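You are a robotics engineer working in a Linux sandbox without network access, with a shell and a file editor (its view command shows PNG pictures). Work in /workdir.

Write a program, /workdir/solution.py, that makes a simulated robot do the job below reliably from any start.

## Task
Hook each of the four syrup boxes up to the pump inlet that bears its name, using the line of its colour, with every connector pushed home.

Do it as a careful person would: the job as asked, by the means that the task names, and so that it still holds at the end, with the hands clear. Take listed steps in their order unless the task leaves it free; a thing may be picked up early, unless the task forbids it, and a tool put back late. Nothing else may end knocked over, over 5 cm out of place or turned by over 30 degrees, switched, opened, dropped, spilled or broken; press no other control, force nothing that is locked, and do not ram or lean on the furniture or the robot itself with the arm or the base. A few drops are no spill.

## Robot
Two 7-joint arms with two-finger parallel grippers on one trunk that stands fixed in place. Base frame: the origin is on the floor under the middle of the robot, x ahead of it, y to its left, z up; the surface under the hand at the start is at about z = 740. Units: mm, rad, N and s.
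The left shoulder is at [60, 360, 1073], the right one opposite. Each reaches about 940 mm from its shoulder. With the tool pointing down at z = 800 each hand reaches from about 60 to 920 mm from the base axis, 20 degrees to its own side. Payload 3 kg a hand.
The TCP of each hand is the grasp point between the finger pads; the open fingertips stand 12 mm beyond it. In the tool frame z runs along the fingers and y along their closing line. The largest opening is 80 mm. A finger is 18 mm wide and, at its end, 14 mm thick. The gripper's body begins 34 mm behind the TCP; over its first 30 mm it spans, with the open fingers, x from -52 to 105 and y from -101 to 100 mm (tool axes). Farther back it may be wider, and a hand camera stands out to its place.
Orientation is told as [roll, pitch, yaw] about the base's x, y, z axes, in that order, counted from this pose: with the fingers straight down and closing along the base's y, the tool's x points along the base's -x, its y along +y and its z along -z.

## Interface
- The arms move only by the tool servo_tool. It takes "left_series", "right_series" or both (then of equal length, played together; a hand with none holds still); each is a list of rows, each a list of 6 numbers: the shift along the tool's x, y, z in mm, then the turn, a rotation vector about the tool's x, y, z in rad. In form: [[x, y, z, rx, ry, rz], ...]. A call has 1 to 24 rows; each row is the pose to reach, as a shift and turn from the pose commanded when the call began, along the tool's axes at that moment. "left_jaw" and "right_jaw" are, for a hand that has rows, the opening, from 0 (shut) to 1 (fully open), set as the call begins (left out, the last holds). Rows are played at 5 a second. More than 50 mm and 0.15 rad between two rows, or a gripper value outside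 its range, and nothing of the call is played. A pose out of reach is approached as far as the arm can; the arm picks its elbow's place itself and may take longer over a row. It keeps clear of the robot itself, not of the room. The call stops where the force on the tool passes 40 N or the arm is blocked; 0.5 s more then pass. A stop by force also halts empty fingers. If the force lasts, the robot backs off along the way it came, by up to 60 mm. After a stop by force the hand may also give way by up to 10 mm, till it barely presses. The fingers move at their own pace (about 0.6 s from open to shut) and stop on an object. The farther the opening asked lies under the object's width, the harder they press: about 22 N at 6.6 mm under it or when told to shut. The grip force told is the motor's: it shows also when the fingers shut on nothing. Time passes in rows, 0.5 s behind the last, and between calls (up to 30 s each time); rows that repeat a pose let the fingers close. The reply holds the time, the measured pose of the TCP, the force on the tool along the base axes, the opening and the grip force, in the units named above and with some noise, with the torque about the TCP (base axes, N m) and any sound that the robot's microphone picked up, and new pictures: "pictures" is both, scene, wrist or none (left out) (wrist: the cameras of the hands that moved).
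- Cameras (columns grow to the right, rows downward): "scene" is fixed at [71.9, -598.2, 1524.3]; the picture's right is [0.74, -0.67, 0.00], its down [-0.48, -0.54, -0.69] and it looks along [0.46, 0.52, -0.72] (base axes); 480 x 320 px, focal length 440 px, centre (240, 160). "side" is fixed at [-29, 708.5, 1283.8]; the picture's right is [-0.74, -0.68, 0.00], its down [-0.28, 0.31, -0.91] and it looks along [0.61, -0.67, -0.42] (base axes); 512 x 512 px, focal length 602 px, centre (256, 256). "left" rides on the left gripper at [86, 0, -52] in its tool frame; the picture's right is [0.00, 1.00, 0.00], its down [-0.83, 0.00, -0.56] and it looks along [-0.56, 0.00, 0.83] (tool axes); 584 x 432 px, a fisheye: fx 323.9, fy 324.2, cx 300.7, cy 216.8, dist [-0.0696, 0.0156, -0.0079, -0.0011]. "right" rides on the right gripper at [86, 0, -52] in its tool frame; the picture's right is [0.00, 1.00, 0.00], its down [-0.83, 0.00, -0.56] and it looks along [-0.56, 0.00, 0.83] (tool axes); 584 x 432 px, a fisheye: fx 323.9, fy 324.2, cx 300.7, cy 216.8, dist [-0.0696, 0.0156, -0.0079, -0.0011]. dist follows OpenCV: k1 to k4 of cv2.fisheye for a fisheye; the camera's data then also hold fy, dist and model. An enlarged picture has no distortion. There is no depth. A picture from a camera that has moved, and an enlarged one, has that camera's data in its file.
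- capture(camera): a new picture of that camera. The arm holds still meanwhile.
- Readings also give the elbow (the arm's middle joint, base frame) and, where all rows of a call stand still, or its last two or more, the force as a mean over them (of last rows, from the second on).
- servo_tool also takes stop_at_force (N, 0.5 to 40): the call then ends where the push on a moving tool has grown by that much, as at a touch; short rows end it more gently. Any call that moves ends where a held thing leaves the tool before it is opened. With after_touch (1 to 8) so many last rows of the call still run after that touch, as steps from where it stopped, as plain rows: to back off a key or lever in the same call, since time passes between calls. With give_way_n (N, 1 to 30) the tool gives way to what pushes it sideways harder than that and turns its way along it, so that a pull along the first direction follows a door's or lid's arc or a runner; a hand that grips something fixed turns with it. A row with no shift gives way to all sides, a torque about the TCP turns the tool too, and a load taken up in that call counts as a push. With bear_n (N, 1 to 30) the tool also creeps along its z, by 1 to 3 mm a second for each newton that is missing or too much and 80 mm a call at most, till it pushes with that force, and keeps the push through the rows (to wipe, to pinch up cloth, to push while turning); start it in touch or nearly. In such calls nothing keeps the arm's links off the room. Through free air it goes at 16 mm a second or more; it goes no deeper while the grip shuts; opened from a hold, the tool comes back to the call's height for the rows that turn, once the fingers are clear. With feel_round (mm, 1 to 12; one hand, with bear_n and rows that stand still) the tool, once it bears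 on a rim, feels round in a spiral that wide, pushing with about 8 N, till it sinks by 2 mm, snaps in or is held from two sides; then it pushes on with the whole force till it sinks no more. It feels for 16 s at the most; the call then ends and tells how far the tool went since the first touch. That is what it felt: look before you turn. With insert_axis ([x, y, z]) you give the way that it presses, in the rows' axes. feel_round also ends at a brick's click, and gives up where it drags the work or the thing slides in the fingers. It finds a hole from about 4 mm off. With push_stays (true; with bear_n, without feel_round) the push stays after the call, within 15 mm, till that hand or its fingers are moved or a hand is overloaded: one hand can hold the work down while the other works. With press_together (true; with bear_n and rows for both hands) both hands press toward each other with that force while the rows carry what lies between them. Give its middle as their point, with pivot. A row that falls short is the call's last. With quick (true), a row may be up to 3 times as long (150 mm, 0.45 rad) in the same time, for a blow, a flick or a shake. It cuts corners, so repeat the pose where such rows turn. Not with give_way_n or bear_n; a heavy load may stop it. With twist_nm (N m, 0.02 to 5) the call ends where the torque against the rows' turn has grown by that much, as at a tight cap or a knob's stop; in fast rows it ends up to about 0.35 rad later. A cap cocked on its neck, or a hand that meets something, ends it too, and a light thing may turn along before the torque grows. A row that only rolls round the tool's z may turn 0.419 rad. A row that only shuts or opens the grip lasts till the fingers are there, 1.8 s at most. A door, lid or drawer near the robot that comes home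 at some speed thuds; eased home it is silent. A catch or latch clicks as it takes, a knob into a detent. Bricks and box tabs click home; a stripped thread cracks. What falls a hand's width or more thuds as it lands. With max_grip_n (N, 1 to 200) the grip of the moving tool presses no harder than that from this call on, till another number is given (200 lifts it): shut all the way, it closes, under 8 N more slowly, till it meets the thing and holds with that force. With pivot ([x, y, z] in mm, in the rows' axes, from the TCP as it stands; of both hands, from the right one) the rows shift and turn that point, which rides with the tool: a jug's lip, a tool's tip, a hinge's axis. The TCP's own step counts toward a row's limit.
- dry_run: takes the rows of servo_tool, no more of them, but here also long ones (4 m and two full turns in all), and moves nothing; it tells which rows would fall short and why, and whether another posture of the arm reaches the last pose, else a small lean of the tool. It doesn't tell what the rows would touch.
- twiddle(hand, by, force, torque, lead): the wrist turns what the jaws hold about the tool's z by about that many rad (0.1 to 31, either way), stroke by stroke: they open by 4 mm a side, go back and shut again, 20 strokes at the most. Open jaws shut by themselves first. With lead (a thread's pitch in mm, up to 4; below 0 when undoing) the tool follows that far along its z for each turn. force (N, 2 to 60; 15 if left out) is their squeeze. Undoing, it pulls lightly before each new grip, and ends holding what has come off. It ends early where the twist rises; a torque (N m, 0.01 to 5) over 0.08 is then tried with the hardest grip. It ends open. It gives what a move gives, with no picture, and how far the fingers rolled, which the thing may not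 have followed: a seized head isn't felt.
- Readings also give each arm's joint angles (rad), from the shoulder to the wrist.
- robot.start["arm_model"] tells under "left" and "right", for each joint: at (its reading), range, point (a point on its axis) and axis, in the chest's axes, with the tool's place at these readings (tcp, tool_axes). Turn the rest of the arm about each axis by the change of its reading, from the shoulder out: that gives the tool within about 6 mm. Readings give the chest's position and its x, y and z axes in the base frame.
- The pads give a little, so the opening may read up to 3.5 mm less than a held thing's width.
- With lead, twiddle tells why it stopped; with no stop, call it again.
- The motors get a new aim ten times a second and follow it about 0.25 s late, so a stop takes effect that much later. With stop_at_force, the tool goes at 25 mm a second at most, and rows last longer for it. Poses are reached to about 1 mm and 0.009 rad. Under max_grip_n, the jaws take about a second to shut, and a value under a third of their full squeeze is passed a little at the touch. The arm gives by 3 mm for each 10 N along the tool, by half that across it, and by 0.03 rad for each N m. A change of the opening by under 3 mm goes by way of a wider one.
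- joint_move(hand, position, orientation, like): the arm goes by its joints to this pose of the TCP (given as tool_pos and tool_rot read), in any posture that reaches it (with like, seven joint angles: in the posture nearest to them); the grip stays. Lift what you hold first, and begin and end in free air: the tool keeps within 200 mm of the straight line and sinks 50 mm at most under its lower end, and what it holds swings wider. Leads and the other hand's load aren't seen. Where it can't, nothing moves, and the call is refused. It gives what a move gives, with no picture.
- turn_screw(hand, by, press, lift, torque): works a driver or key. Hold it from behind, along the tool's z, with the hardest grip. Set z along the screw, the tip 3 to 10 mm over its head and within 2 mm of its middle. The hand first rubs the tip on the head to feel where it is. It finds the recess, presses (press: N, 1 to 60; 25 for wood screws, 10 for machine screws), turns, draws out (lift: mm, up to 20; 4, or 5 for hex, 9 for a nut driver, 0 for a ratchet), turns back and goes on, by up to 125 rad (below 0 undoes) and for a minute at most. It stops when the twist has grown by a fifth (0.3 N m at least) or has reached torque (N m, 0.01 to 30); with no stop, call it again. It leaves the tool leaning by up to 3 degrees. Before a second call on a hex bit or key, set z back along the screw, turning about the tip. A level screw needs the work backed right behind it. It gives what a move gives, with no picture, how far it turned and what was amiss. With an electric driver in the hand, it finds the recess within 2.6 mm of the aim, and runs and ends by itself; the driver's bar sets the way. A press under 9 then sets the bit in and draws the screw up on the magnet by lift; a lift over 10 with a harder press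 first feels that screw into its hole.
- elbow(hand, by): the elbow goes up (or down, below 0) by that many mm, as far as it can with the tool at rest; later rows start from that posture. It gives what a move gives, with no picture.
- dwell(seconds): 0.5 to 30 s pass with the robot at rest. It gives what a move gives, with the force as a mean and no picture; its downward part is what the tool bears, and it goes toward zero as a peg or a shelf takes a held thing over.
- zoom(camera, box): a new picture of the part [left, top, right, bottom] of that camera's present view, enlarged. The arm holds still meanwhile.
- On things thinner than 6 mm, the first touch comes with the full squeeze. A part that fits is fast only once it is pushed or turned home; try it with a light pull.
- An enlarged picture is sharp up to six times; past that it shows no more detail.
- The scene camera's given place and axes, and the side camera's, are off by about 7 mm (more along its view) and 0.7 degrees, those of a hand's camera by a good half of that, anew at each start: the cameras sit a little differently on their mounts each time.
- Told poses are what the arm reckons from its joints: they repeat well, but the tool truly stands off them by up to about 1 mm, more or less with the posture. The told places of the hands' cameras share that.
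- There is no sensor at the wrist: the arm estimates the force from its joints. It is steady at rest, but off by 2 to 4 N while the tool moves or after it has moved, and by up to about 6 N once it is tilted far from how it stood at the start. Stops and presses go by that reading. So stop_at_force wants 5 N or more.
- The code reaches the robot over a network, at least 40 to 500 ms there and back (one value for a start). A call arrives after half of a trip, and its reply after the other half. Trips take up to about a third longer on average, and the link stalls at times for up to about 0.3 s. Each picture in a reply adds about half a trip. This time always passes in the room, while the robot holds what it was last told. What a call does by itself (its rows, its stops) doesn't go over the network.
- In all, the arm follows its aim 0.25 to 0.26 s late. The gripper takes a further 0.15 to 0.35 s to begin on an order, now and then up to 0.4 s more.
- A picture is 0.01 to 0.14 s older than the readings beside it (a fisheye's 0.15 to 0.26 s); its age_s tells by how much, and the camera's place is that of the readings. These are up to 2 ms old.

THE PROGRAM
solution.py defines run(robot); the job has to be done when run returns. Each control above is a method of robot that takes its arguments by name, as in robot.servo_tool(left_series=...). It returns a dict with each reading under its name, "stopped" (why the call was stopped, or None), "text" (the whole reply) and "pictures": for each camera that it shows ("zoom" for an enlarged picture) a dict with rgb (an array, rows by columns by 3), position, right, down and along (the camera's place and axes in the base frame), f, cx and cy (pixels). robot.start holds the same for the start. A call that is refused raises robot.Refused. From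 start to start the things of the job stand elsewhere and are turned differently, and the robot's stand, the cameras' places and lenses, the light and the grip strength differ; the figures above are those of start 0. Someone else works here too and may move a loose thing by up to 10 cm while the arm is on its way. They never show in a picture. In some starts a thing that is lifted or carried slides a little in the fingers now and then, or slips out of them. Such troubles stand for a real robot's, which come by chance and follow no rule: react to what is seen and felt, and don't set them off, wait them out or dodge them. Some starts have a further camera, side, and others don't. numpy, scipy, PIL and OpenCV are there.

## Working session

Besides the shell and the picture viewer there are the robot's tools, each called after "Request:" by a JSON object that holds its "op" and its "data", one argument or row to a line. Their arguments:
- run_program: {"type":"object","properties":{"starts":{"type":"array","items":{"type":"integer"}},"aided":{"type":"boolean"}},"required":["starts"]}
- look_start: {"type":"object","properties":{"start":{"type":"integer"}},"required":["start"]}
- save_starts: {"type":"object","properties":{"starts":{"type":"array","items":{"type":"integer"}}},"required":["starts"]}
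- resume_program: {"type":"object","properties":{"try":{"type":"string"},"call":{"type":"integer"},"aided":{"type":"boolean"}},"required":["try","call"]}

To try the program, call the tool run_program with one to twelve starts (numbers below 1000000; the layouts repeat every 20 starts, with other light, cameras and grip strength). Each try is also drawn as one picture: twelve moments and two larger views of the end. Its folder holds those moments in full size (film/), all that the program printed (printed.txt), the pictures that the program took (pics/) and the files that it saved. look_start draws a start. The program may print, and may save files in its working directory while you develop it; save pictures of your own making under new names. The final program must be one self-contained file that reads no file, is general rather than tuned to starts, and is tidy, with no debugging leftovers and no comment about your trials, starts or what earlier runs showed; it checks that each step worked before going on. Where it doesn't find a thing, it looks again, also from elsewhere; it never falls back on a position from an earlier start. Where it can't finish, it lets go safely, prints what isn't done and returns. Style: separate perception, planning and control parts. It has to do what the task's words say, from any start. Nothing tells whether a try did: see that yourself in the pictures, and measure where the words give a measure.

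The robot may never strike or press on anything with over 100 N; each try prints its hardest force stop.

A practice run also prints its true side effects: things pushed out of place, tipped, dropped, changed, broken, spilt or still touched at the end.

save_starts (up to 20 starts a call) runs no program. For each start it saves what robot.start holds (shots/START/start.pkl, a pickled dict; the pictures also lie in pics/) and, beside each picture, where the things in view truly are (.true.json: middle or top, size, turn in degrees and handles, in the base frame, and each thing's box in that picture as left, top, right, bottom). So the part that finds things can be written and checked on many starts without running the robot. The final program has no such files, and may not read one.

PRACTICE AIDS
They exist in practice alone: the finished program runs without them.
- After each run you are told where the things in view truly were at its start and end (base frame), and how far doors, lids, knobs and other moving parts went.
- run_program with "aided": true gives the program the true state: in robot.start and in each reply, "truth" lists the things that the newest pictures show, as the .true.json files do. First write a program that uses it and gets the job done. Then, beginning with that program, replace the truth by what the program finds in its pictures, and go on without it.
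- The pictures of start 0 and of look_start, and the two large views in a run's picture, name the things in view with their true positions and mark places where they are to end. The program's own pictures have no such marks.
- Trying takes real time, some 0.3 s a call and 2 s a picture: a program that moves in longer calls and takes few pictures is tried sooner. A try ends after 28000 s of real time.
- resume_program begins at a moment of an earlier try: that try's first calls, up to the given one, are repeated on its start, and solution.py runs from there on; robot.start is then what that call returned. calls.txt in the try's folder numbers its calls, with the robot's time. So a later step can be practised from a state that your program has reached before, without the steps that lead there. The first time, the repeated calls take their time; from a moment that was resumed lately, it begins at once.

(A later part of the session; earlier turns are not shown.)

Request:
{"op": "run_program", "data": {
  "starts": [11,0]
}}

```text
start 11: the program ran to its end; ended at 718 s after 468 calls; force stops 0; side effects: none; picture: runs/010_start11/film.png
truly, at the start (base frame, mm): orange syrup line middle [324.0, -9.0, 744.0]; orange connector middle [316.0, 286.0, 751.0], turned 1.0 degrees; orange connector middle [328.0, -304.0, 751.0], turned -179.0 degrees; red syrup line middle [423.0, 128.0, 744.0]; red connector middle [444.0, 422.0, 751.0], turned -5.0 degrees; red connector middle [398.0, -166.0, 751.0], turned 176.0 degrees; brown syrup line middle [473.0, 123.0, 744.0]; brown connector middle [502.0, 417.0, 751.0], turned -6.0 degrees; brown connector middle [440.0, -170.0, 751.0], turned 174.0 degrees; green syrup line middle [502.0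, -45.0, 744.0]; green connector middle [527.0, 249.0, 751.0], turned -5.0 degrees; green connector middle [473.0, -338.0, 751.0], turned 175.0 degrees; orange syrup box middle [670.0, -192.0, 835.0], turned -90.0 degrees; tea syrup box middle [660.0, -331.0, 835.0], turned -93.0 degrees; lime syrup box middle [670.0, 258.0, 835.0], turned -90.0 degrees; cola syrup box middle [653.0, 395.0, 835.0], turned -82.0 degrees
truly, at the end (base frame, mm): orange syrup line middle [383.0, -37.0, 752.0]; orange connector middle [570.0, 123.0, 790.0], turned -90.0 degrees; orange connector middle [354.0, -308.0, 751.0], turned -176.0 degrees; red syrup line middle [485.0, 36.0, 744.0]; red connector middle [553.0, 321.0, 751.0], turned -25.0 degrees; red connector middle [452.0, -256.0, 751.0], turned 178.0 degrees; brown syrup line middle [482.0, 148.0, 746.0]; brown connector middle [510.0, 427.0, 751.0], turned 9.0 degrees; brown connector middle [354.0, -111.0, 751.0], turned 159.0 degrees; green syrup line middle [428.0, 41.0, 756.0]; green connector middle [403.0, 291.0, 751.0], turned 25.0 degrees; green connector middle [569.0, -57.0, 790.0], turned -90.0 degrees; tea syrup box middle [660.0, -331.0, 835.0], turned -93.0 degrees; orange syrup box middle [670.0, -192.0, 835.0], turned -90.0 degrees
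Trying again: the fingers missed the red connector's collar.
Trying again: the fingers missed the red connector's collar.
Trying again: the fingers missed the brown connector.
Trying again: the fingers missed the brown connector.
Trying again: the fingers missed the green connector's collar.
Trying again: the fingers missed the green connector's collar.
Trying again: the fingers missed the brown connector.
Trying again: the left hand was stopped: stopped in row 3 (left hand): the force on the tool changed by as much as was asked; the commanded pose now lies on the row's line, as far along as the tool got.
y(robot))
         ~~~~^^^^^^^^^^^^^^^
  File "solution.py", line 1223, in run
    Job(robot).run()
    ~~~~~~~~~~~~~~^^
  File "solution.py", line 1072, in run
    scene = self.observer.scene()
  File "solution.py", line 1258, in g
    try: r = f(*a, **k)
             ~^^^^^^^^^
  File "solution.py", line 1031, in scene
    self.park(hand, aside)
    ~~~~~~~~~^^^^^^^^^^^^^
  File "solution.py", line 994, in park
    hand.go_looking(place + aside, 0.0, np.radians(-8.0))
    ~~~~~~~~~~~~~~~^^^^^^^^^^^^^^^^^^^^^^^^^^^^^^^^^^^^^^
  File "solution.py", line 945, in go_looking
    self.follow([Pose(camera_place - axes @ CAMERA_IN_TOOL, axes)], opening=80.0, rest=3)
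    ~~~~~~~~~~~^^^^^^^^^^^^^^^^^^^^^^^^^^^^^^^^^^^^^^^^^^^^^^^^^^^^^^^^^^^^^^^^^^^^^^^^^^
  File "solution.py", line 910, in follow
    raise Setback(f"the {self.name} hand fell short")
<run_path>.Setback: the left hand fell short

start 0: the program ran to its end; ended at 1258 s after 632 calls; force stops 0; side effects: none; picture: runs/010_start0/film.png
truly, at the start (base frame, mm): orange syrup line middle [431.0, -97.0, 744.0]; orange connector middle [382.0, 194.0, 751.0], turned 10.0 degrees; orange connector middle [481.0, -388.0, 751.0], turned -171.0 degrees; red syrup line middle [490.0, 58.0, 747.0]; red connector middle [462.0, 351.0, 751.0], turned 1.0 degrees; red connector middle [542.0, -232.0, 755.0], turned -169.0 degrees; brown syrup line middle [515.0, -73.0, 744.0]; brown connector middle [493.0, 222.0, 751.0], turned 4.0 degrees; brown connector middle [532.0, -367.0, 751.0], turned -176.0 degrees; green syrup line middle [589.0, 108.0, 744.0]; green connector middle [603.0, 402.0, 751.0], turned -3.0 degrees; green connector middle [570.0, -187.0, 751.0], turned 177.0 degrees; lime syrup box middle [725.0, 188.0, 835.0], turned -80.0 degrees; cola syrup box middle [763.0, 360.0, 835.0], turned -88.0 degrees; orange syrup box middle [723.0, -213.0, 835.0], turned -91.0 degrees; tea syrup box middle [756.0, -361.0, 835.0], turned -88.0 degrees
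truly, at the end (base frame, mm): orange syrup line middle [505.0, -61.0, 765.0]; orange connector middle [670.0, 73.0, 790.0], turned -90.0 degrees; orange connector middle [622.0, -211.0, 790.0], turned -92.0 degrees; red syrup line middle [474.0, 185.0, 753.0]; red connector middle [663.0, 357.0, 790.0], turned -88.0 degrees; red connector middle [445.0, -86.0, 751.0], turned 113.0 degrees; brown syrup line middle [530.0, -194.0, 761.0]; brown connector middle [670.0, -47.0, 790.0], turned -90.0 degrees; brown connector middle [656.0, -365.0, 790.0], turned -88.0 degrees; green syrup line middle [509.0, 17.0, 758.0]; green connector middle [626.0, 170.0, 789.0], turned -80.0 degrees; green connector middle [670.0, -107.0, 790.0], turned -90.0 degrees; orange syrup box middle [723.0, -213.0, 835.0], turned -91.0 degrees; lime syrup box middle [725.0, 188.0, 835.0], turned -80.0 degrees; tea syrup box middle [756.0, -361.0, 835.0], turned -88.0 degrees; cola syrup box middle [763.0, 360.0, 835.0], turned -88.0 degrees
Trying again: the connector didn't click home.
Trying again: the left hand was stopped: stopped in row 2 (left hand): the held thing left the tool; the commanded pose is now the measured one.
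Trying again: the fingers missed the red connector's collar.
Trying again: the fingers missed the red connector's collar.
Trying again: the fingers missed the red connector's collar.
Trying again: the right hand was stopped: stopped in row 4 (right hand): the force on the tool changed by as much as was asked; the commanded pose now lies on the row's line, as far along as the tool got.
Trying again: the right hand was stopped: stopped in row 4 (right hand): the force on the tool changed by as much as was asked; the commanded pose now lies on the row's line, as far along as the tool got.
Trying again: the fingers missed the red connector's collar.
Not done: the cola line is not in its pump port.
```

```bash
cd /workdir/runs; grep -v '^ *[0-9]*   ' 010_start11/trace.txt | cut -c1-260 | head -70
```

```text
grep: 010_start11/trace.txt: No such file or directory
```

```bash
cd /workdir/runs; wc -l ../solution.py; ls 010_start11 010_start11/* | head -30; find . -name 'trace.txt' | head
```

```text
1281 ../solution.py
010_start11/calls.txt
010_start11/film.png
010_start11/printed.txt
010_start11/solution.py

010_start11:
calls.txt
film
film.png
pics
printed.txt
solution.py

010_start11/film:
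00_0s.png
01_29s.png
02_57s.png
03_99s.png
04_128s.png
05_167s.png
06_208s.png
07_262s.png
08_342s.png
09_472s.png
10_590s.png
11_718s.png

010_start11/pics:
000_left.json
000_left.png
```

View /workdir/runs/010_start0/film.png

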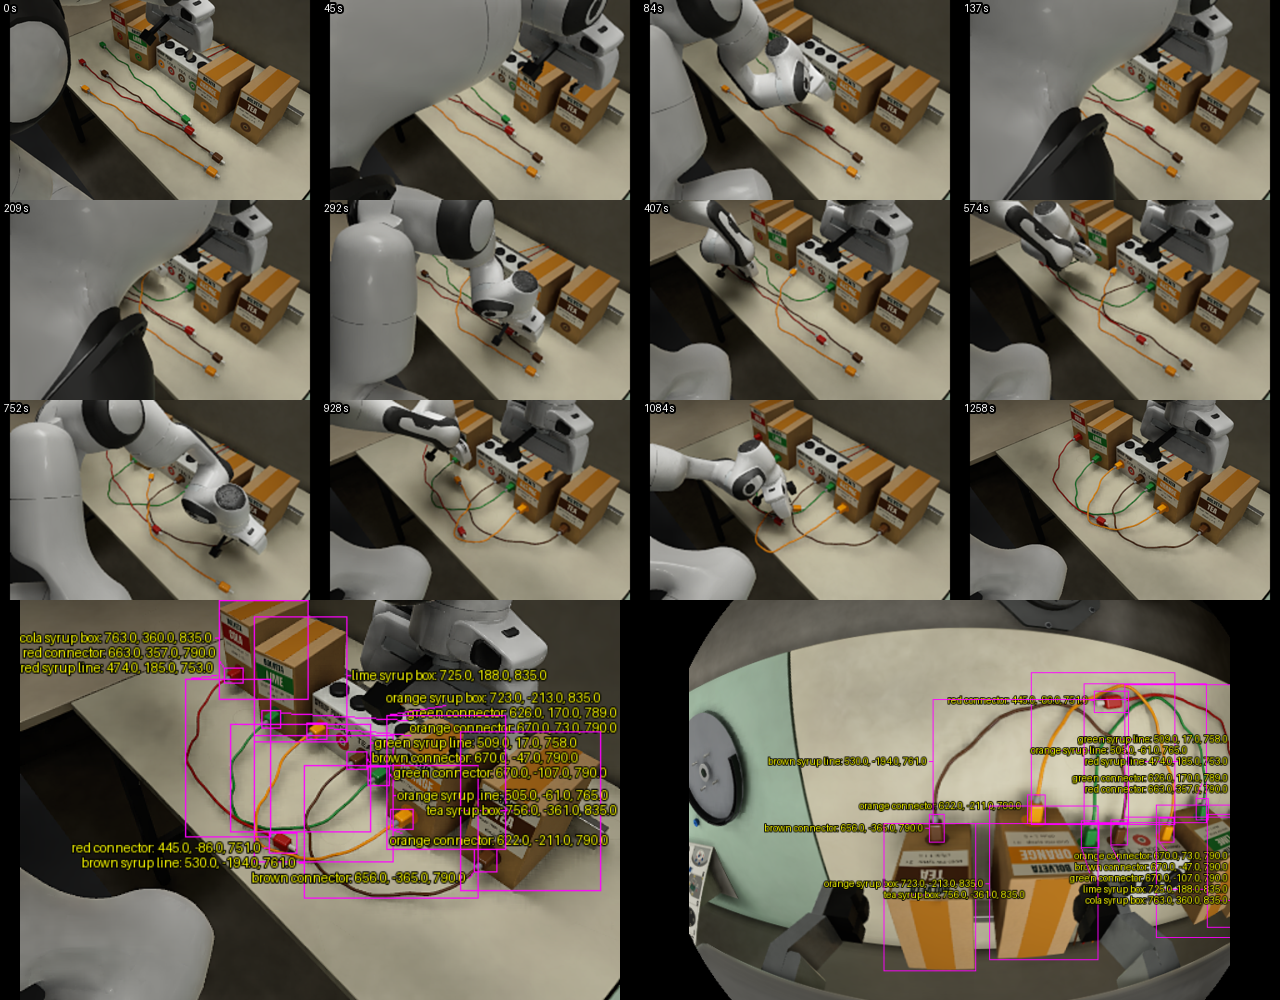

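```bash
cd /workdir; ls; ls dev runs runs/010_start0 | head -100; wc -l dev/p*.py
```

```text
dev
pics
runs
shots
solution.py
start0
view
dev:
build.sh
cal009.pkl
e1.py
e2.py
e3.py
e4.py
e5.py
e6.py
e7.py
e8.py
kin.py
lib0.py
mont.py
p1_base.py
p2_view.py
p3_rings.py
p4_lines.py
p5_plan.py
p6_control.py
pumpx.pkl
t1.py
t10.py
t11.py
t12.py
t13.py
t2.py
t3.py
t4.py
t5.py
t6.py
t7.py
t8.py
t9.py
t_common.py
util.py
x_dev.py

runs:
002_start0
003_start0
004_start0
005_start0
006_start0
006_start17
006_start4
006_start8
007_start0
008_start0
009_start0
009_start1
009_start14
009_start17
009_start2
009_start3
009_start5
009_start9
010_start0
010_start11

runs/010_start0:
calls.txt
film
film.png
pics
printed.txt
solution.py
  110 dev/p1_base.py
   90 dev/p2_view.py
  183 dev/p3_rings.py
  163 dev/p4_lines.py
  306 dev/p5_plan.py
  371 dev/p6_control.py
 1223 total
```

```bash
cd /workdir/dev; cat p1_base.py p2_view.py p3_rings.py
```

```text
"""Hooks four syrup boxes up to the pump inlets of their colour with the lines that lie on the table."""
from collections import Counter, namedtuple
from dataclasses import dataclass
from itertools import product

import cv2
import numpy as np
from scipy.ndimage import binary_fill_holes
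from scipy.optimize import least_squares
from scipy.spatial.transform import Rotation

# ======================================================================================
# Shapes and frames (mm)
# ======================================================================================

SYRUPS = {"green": "lime", "brown": "tea", "red": "cola", "orange": "orange"}
COLOURS = tuple(SYRUPS)
Port = namedtuple("Port", "kind colour")
PORTS = [Port(kind, colour) for kind in ("pump", "box") for colour in COLOURS]
HANDS = ("left", "right")
SIDE = {"left": 1.0, "right": -1.0}
UP = np.array([0.0, 0.0, 1.0])

TABLE_Z = 740.0
PORT_Z = TABLE_Z + 50.0
RING_OUTER, RING_INNER = 20.0, 9.0
BOX_WIDTH, BOX_DEPTH, BOX_HEIGHT = 110.0, 170.0, 190.0
PUMP_WIDTH, PUMP_DEPTH, PUMP_HEIGHT = 250.0, 120.0, 132.0

# A connector's frame has its origin in the middle of the body and its x along the spigot.
BODY_HALF = np.array([16.0, 11.0, 11.0])
BODY_ROUNDING = 4.0
SPIGOT_END, SPIGOT_RADIUS = 30.0, 4.5
COLLAR_END, COLLAR_RADIUS = -28.0, 5.75
TUBE_RADIUS, LINE_LENGTH = 3.5, 590.0

TOOL_DOWN = np.diag([-1.0, 1.0, -1.0])
CAMERA_IN_TOOL = np.array([86.0, 0.0, -52.0])


def unit(v):
    return v / np.linalg.norm(v, axis=-1, keepdims=True)


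def turn(vector):
    return Rotation.from_rotvec(vector).as_matrix()


def turn_of(matrix):
    return Rotation.from_matrix(matrix).as_rotvec()


def heading(yaw):
    yaw = np.asarray(yaw, float)
    return np.stack([np.cos(yaw), np.sin(yaw), np.zeros_like(yaw)], -1)


def wrap(angle):
    return (angle + np.pi) % (2 * np.pi) - np.pi


@dataclass
class Pose:
    p: np.ndarray
    R: np.ndarray

    def __matmul__(self, other):
        return Pose(self.p + self.R @ other.p, self.R @ other.R)

    def inverse(self):
        return Pose(-self.R.T @ self.p, self.R.T)

    def to_world(self, points):
        return np.asarray(points, float) @ self.R.T + self.p

    def to_local(self, points):
        return (np.asarray(points, float) - self.p) @ self.R

    def shifted(self, by):
        return Pose(self.p + by, self.R)

    def along(self, distance):
        return self.shifted(distance * self.R[:, 0])

    def towards(self, other, share):
        return Pose(self.p + share * (other.p - self.p), self.R @ turn(share * turn_of(self.R.T @ other.R)))

    @property
    def yaw(self):
        return float(np.arctan2(self.R[1, 0], self.R[0, 0]))


def level_pose(p, yaw):
    return Pose(np.array(p, float), turn(yaw * UP))


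def tool_axes(yaw, lean):
    """Fingers down, then leaned so that they point `lean` ahead along the heading `yaw`."""
    return turn(yaw * UP) @ turn([0.0, -lean, 0.0]) @ TOOL_DOWN




def grid_of(*axes):
    return np.stack(np.meshgrid(*axes, indexing="ij"), -1)


def seat(port_pose):
    """The pose of a connector that is home in a port."""
    return port_pose.along(-BODY_HALF[0])
# ======================================================================================
# Perception
# ======================================================================================

class View:
    """A picture of a hand camera, with the camera's mounting error taken out."""

    def __init__(self, picture, tool, mount=np.zeros(6), white=None):
        self.picture, self.tool, self.white = picture, tool, white
        self.rgb = np.asarray(picture["rgb"], np.float32)
        self.focal = np.array([picture["f"], picture.get("fy", picture["f"])], float)
        self.centre = np.array([picture["cx"], picture["cy"]], float) - 0.5
        self.dist = np.asarray(picture["dist"], float) if picture.get("model") == "fisheye" else None
        told = np.array([picture["right"], picture["down"], picture["along"]], float).T
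        u, _, vt = np.linalg.svd(told)
        self.told = Pose(np.asarray(picture["position"], float), u @ vt)
        self.camera = self.mounted(mount)

    def mounted(self, mount):
        return Pose(self.told.p + self.tool.R @ mount[:3], turn(self.tool.R @ mount[3:]) @ self.told.R)

    def project(self, points):
        local = self.camera.to_local(points)
        if self.dist is None:
            return self.centre + self.focal * local[..., :2] / np.maximum(local[..., 2:], 1e-3)
        off_axis = np.hypot(local[..., 0], local[..., 1]) + 1e-9
        angle = np.minimum(np.arctan2(off_axis, local[..., 2]), 1.45)
        bent = angle * np.polyval(np.r_[self.dist[::-1], 1.0], angle * angle)
        return self.centre + self.focal * local[..., :2] * (bent / off_axis)[..., None]

    def shows(self, pixels, border=2):
        height, width = self.rgb.shape[:2]
        u, v = pixels[..., 0], pixels[..., 1]
        inside = (u >= border) & (u < width - border) & (v >= border) & (v < height - border)
        if self.dist is not None:
            inside &= np.linalg.norm((pixels - self.centre) / self.focal, axis=-1) < 0.95
        return inside

    def sample(self, pixels, image=None):
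        image = self.rgb if image is None else image
        flat = np.asarray(pixels, np.float32).reshape(-1, 2)
        count = len(flat)
        flat = np.pad(flat, ((0, -count % 1024), (0, 0))).reshape(-1, 1024, 2)
        values = cv2.remap(image, flat, None, cv2.INTER_LINEAR, borderMode=cv2.BORDER_REPLICATE)
        return values.reshape((-1,) + image.shape[2:])[:count].reshape(pixels.shape[:-1] + image.shape[2:])

    def mm_per_pixel(self, point):
        return float(np.linalg.norm(point - self.camera.p) / self.focal[0])

    def at_height(self, points, z):
        """The points at height z on the lines of sight through the given points."""
        rays = points - self.camera.p
        return self.camera.p + rays * ((z - self.camera.p[2]) / rays[..., 2])[..., None]

    def past_hand(self, points, opening=80.0):
        """False for the points that the camera's own hand hides."""
        eye = self.tool.to_local(self.camera.p)
        ray = self.tool.to_local(points) - eye
        ahead = np.maximum(-ray[..., 0], 1e-6)
        z = eye[2] + ray[..., 2] * (eye[0] - 10.0) / ahead
        y = np.abs(eye[1] + ray[..., 1] * eye[0] / ahead) - opening / 2
        return (z > 17.0) | ((z > -28.0) & ((y < -6.0) | (y > 28.0 - 0.5 * z)))


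def log_colour(rgb):
    return np.log(np.asarray(rgb, np.float32) + 6.0)


def hue_purity_depth(rgb, white):
    """Hue in degrees, purity and depth of colours, taken against the colour of the table."""
    tint = log_colour(rgb) - log_colour(white)
    depth = -tint.min(-1)
    hue = np.degrees(np.arctan2(tint[..., 1] - tint[..., 2], tint[..., 0] - tint[..., 1]))
    return hue, np.ptp(tint, axis=-1) / np.maximum(depth, 0.15), depth


def step_along(profiles, offsets):
    """Place and height of the steepest rise of each profile."""
    slope = np.diff(profiles, axis=1)
    middles = (offsets[1:] + offsets[:-1]) / 2
    width = max(2, len(middles) // 6)
    summed = cv2.GaussianBlur(slope.astype(np.float32), (0, 1), width / 2, borderType=cv2.BORDER_CONSTANT)
    place = np.argmax(summed, axis=1).astype(float)
    index = np.arange(len(middles))
    for _ in range(3):
        weight = np.maximum(slope, 0) * np.clip(1.5 * width + 1 - np.abs(index - place[:, None]), 0, 1)
        place = (weight @ index + 1e-6 * place) / (weight.sum(1) + 1e-6)
    return np.interp(place, index, middles), weight.sum(1)


# ---- Ports ---------------------------------------------------------------------------

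@dataclass
class Ring:
    """The coloured ring round a port; the pose's x points into the port."""
    pose: Pose
    rgb: np.ndarray
    backing: np.ndarray
    support: float
    hollow: bool

    def port(self, white):
        """The port that has such a ring: boxes are of brown card, the pump is grey."""
        hue, purity, _ = hue_purity_depth(self.rgb, white)
        if purity < 0.2:
            return None
        colour = "green" if hue > 100 else "red" if hue < 30 else "orange" if purity > 0.63 else "brown"
        tint = log_colour(self.backing) - log_colour(white)
        return Port("box" if tint[0] - tint[2] > 0.35 else "pump", colour)


def circle(radius, angles):
    return np.stack(np.broadcast_arrays(0.0, radius * np.cos(angles), radius * np.sin(angles)), -1)


def ring_candidates(view, xs, ys, most=14):
    """Places at port height where the picture shows an even ring on an even, unlike backing."""
    grid = grid_of(xs, ys, PORT_Z)[:, :, 0]
    pixels = view.project(grid)
    usable = view.shows(pixels, 8) & view.past_hand(grid) & (grid[..., 0] > view.camera.p[0] + 60)
    if not usable.any():
        return []
    image = cv2.GaussianBlur(log_colour(view.rgb), (0, 0), 0.7)
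    points, pixels = grid[usable], pixels[usable]
    upward = view.project(points + UP) - pixels
    angles = np.arange(10) * np.pi / 5
    pattern = np.r_[circle(14.5, angles), circle(24.5, angles), circle(7.0, angles[::2]), circle(0.0, angles[:1])]
    best, best_yaw = np.zeros(usable.shape, np.float32), np.zeros(usable.shape)
    for yaw in np.radians([-30, -15, 0, 15, 30]):
        across = view.project(points + heading(yaw + np.pi / 2)) - pixels
        spots = pixels[:, None] + pattern[None, :, 1:2] * across[:, None] + pattern[None, :, 2:3] * upward[:, None]
        values = view.sample(spots, image)
        ring, backing, middle = values[:, :10], values[:, 10:20], values[:, 20:]
        contrast = np.linalg.norm(ring.mean(1) - backing.mean(1), axis=-1)
        hollow = np.linalg.norm(middle - ring.mean(1, keepdims=True), axis=-1).mean(1)
        spread = np.sqrt(ring.var(1).sum(-1)) + np.sqrt(backing.var(1).sum(-1))
        score = np.zeros(usable.shape, np.float32)
        score[usable] = np.minimum(contrast, 2.0 * hollow) / (spread + 0.06)
        best_yaw[score > best] = yaw
        best = np.maximum(best, score)
    peaks = np.argwhere((best == cv2.dilate(best, np.ones((11, 11)))) & (best > 0.7))
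    peaks = sorted(map(tuple, peaks), key=lambda at: -best[at])[:most]
    return [level_pose(grid[at], best_yaw[at]) for at in peaks]


def ring_edges(view, pose, reach):
    """Points of the ring's outer edge near where `pose` has it, and the ring's two colours."""
    angles = np.arange(48) * np.pi / 24
    offsets = np.linspace(-reach, reach, 25)
    points = pose.to_world(circle(RING_OUTER + offsets[None, :], angles[:, None]))
    pixels = view.project(points)
    seen = view.shows(pixels).all(1)
    if seen.sum() < 16:
        return None
    inner = view.sample(view.project(pose.to_world(circle(14.5, angles[seen]))))
    outer = view.sample(view.project(pose.to_world(circle(25.0, angles[seen]))))
    rgb, backing = np.median(inner, 0), np.median(outer, 0)
    change = backing - rgb
    size = change @ change + 1e-6
    values = view.sample(pixels[seen]) - rgb
    profiles = values @ change / size
    place, height = step_along(profiles, offsets)
    foreign = np.linalg.norm(values - np.clip(profiles, -0.3, 1.3)[..., None] * change, axis=-1).max(1)
    good = (height > 0.45) & (height < 1.8) & (foreign < 0.45 * np.sqrt(size) + 6)
    return pose.to_world(circle(RING_OUTER + place[good], angles[seen][good])), rgb, backing


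def fit_ring(view, guess, height_sigma=0.3, yaw_sigma=0.5, reach=5.0):
    """The ring near `guess`, fitted to its outer edge, or None where there is none."""
    eye = view.camera.p
    pixel = view.mm_per_pixel(guess.p)
    noise = 0.1 + 0.3 * pixel
    start = np.r_[guess.p, guess.yaw, 0.0]
    sigma = np.array([30.0, 30.0, height_sigma, yaw_sigma, 0.03 + 0.3 * pixel])
    x = start.copy()
    for width in (reach, max(3.0, 3 * pixel), max(1.5, 2.5 * pixel)):
        found = ring_edges(view, level_pose(x[:3], x[3]), width)
        if found is None or len(found[0]) < 14:
            return None
        rays = found[0] - eye

        def misfit(x):
            normal = heading(x[3])
            hits = eye + rays * ((x[:3] - eye) @ normal / (rays @ normal))[:, None]
            return np.r_[(np.linalg.norm(hits - x[:3], axis=1) - RING_OUTER - x[4]) / noise, (x - start) / sigma]

        x = least_squares(misfit, x, loss="soft_l1", x_scale=[1, 1, 1, 0.05, 1], max_nfev=20).x
    support = np.sum(np.abs(misfit(x)[:len(rays)]) < 2.0) / 48
    pose = level_pose(x[:3], x[3])
    middle = view.sample(view.project(pose.to_world(circle(np.array([[3.0], [7.2]]), np.arange(12) * np.pi / 6))))
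    hollow = np.median(np.linalg.norm(middle - found[1], axis=-1), axis=1).max()
    contrast = np.linalg.norm(found[2] - found[1])
    if support < 0.3 or contrast < 8 or abs(wrap(x[3])) > 1.2:
        return None
    return Ring(pose, found[1], found[2], support, hollow > 0.3 * contrast)


def find_rings(view, near=None, radius=130.0):
    """All rings in the picture, or those within `radius` of a point."""
    if near is None:
        xs, ys = np.arange(340.0, 860.0, 3.0), np.arange(-660.0, 660.0, 3.0)
    else:
        xs, ys = (np.arange(c - radius, c + radius, 3.0) for c in near[:2])
    rings = []
    for guess in ring_candidates(view, xs, ys):
        ring = fit_ring(view, guess)
        if ring and ring.hollow and ring.support > 0.65:
            if all(np.linalg.norm(ring.pose.p - other.pose.p) > 25 for other in rings):
                rings.append(ring)
    return rings




Sighting = namedtuple("Sighting", "view port pose")


def sight_ports(view, near=None):
    named = [(ring.port(view.white), ring.pose) for ring in find_rings(view, near)]
    return [Sighting(view, port, pose) for port, pose in named if port]


def agreeing(sightings, port, within=20.0):
    """The largest group of sightings that have the port in one place; the latest such group."""
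    seen = [s for s in reversed(sightings) if s.port == port]
    groups = [[s for s in seen if np.linalg.norm(s.pose.p - one.pose.p) < within] for one in seen]
    return max(groups, key=len, default=[])


def fit_mount(sightings):
    """The shift and turn of a camera on its hand with which its sightings of each port meet."""
    groups = [group for group in (agreeing(sightings, port) for port in PORTS) if len(group) > 1]

    def misfit(x):
        places = x[6:].reshape(-1, 3)
        parts = [x[:3] / 4.0, x[3:6] / 0.008, (places[:, 2] - PORT_Z) / 0.5]
        for group, place in zip(groups, places):
            for view, _, pose in group:
                local = view.mounted(x[:6]).to_local(place)
                parts.append((local - unit(view.camera.to_local(pose.p)) * np.linalg.norm(local)) / 0.2)
        return np.concatenate(parts)

    start = np.r_[np.zeros(6), np.ravel([group[0].pose.p for group in groups])]
    scale = np.r_[np.ones(3), np.full(3, 0.003), np.ones(3 * len(groups))]
    return least_squares(misfit, start, loss="soft_l1", x_scale=scale).x[:6]


def remounted(sighting, mount):
    old = sighting.view
    view = View(old.picture, old.tool, mount, old.white)
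    place = view.at_height(view.camera.to_world(old.camera.to_local(sighting.pose.p)), PORT_Z)
    return Sighting(view, sighting.port, Pose(place, sighting.pose.R))


def median_pose(poses):
    return level_pose(np.median([pose.p for pose in poses], 0), np.median([pose.yaw for pose in poses]))


Block = namedtuple("Block", "name face width depth height")


def blocks_of(ports):
    """The boxes and the pump, from the poses of their ports."""
    blocks = [Block(port, pose, BOX_WIDTH, BOX_DEPTH, BOX_HEIGHT) for port, pose in ports.items() if port.kind == "box"]
    inlets = [pose for port, pose in ports.items() if port.kind == "pump"]
    middle = level_pose(np.mean([pose.p for pose in inlets], 0), np.median([pose.yaw for pose in inlets]))
    return blocks + [Block("pump", middle, PUMP_WIDTH, PUMP_DEPTH, PUMP_HEIGHT)]


def corners_of(block, margin=0.0):
    half, foot = block.width / 2 + margin, TABLE_Z - block.face.p[2]
    local = product((-margin, block.depth + margin), (-half, half), (foot, foot + block.height + margin))
    return block.face.to_world(list(local))
```

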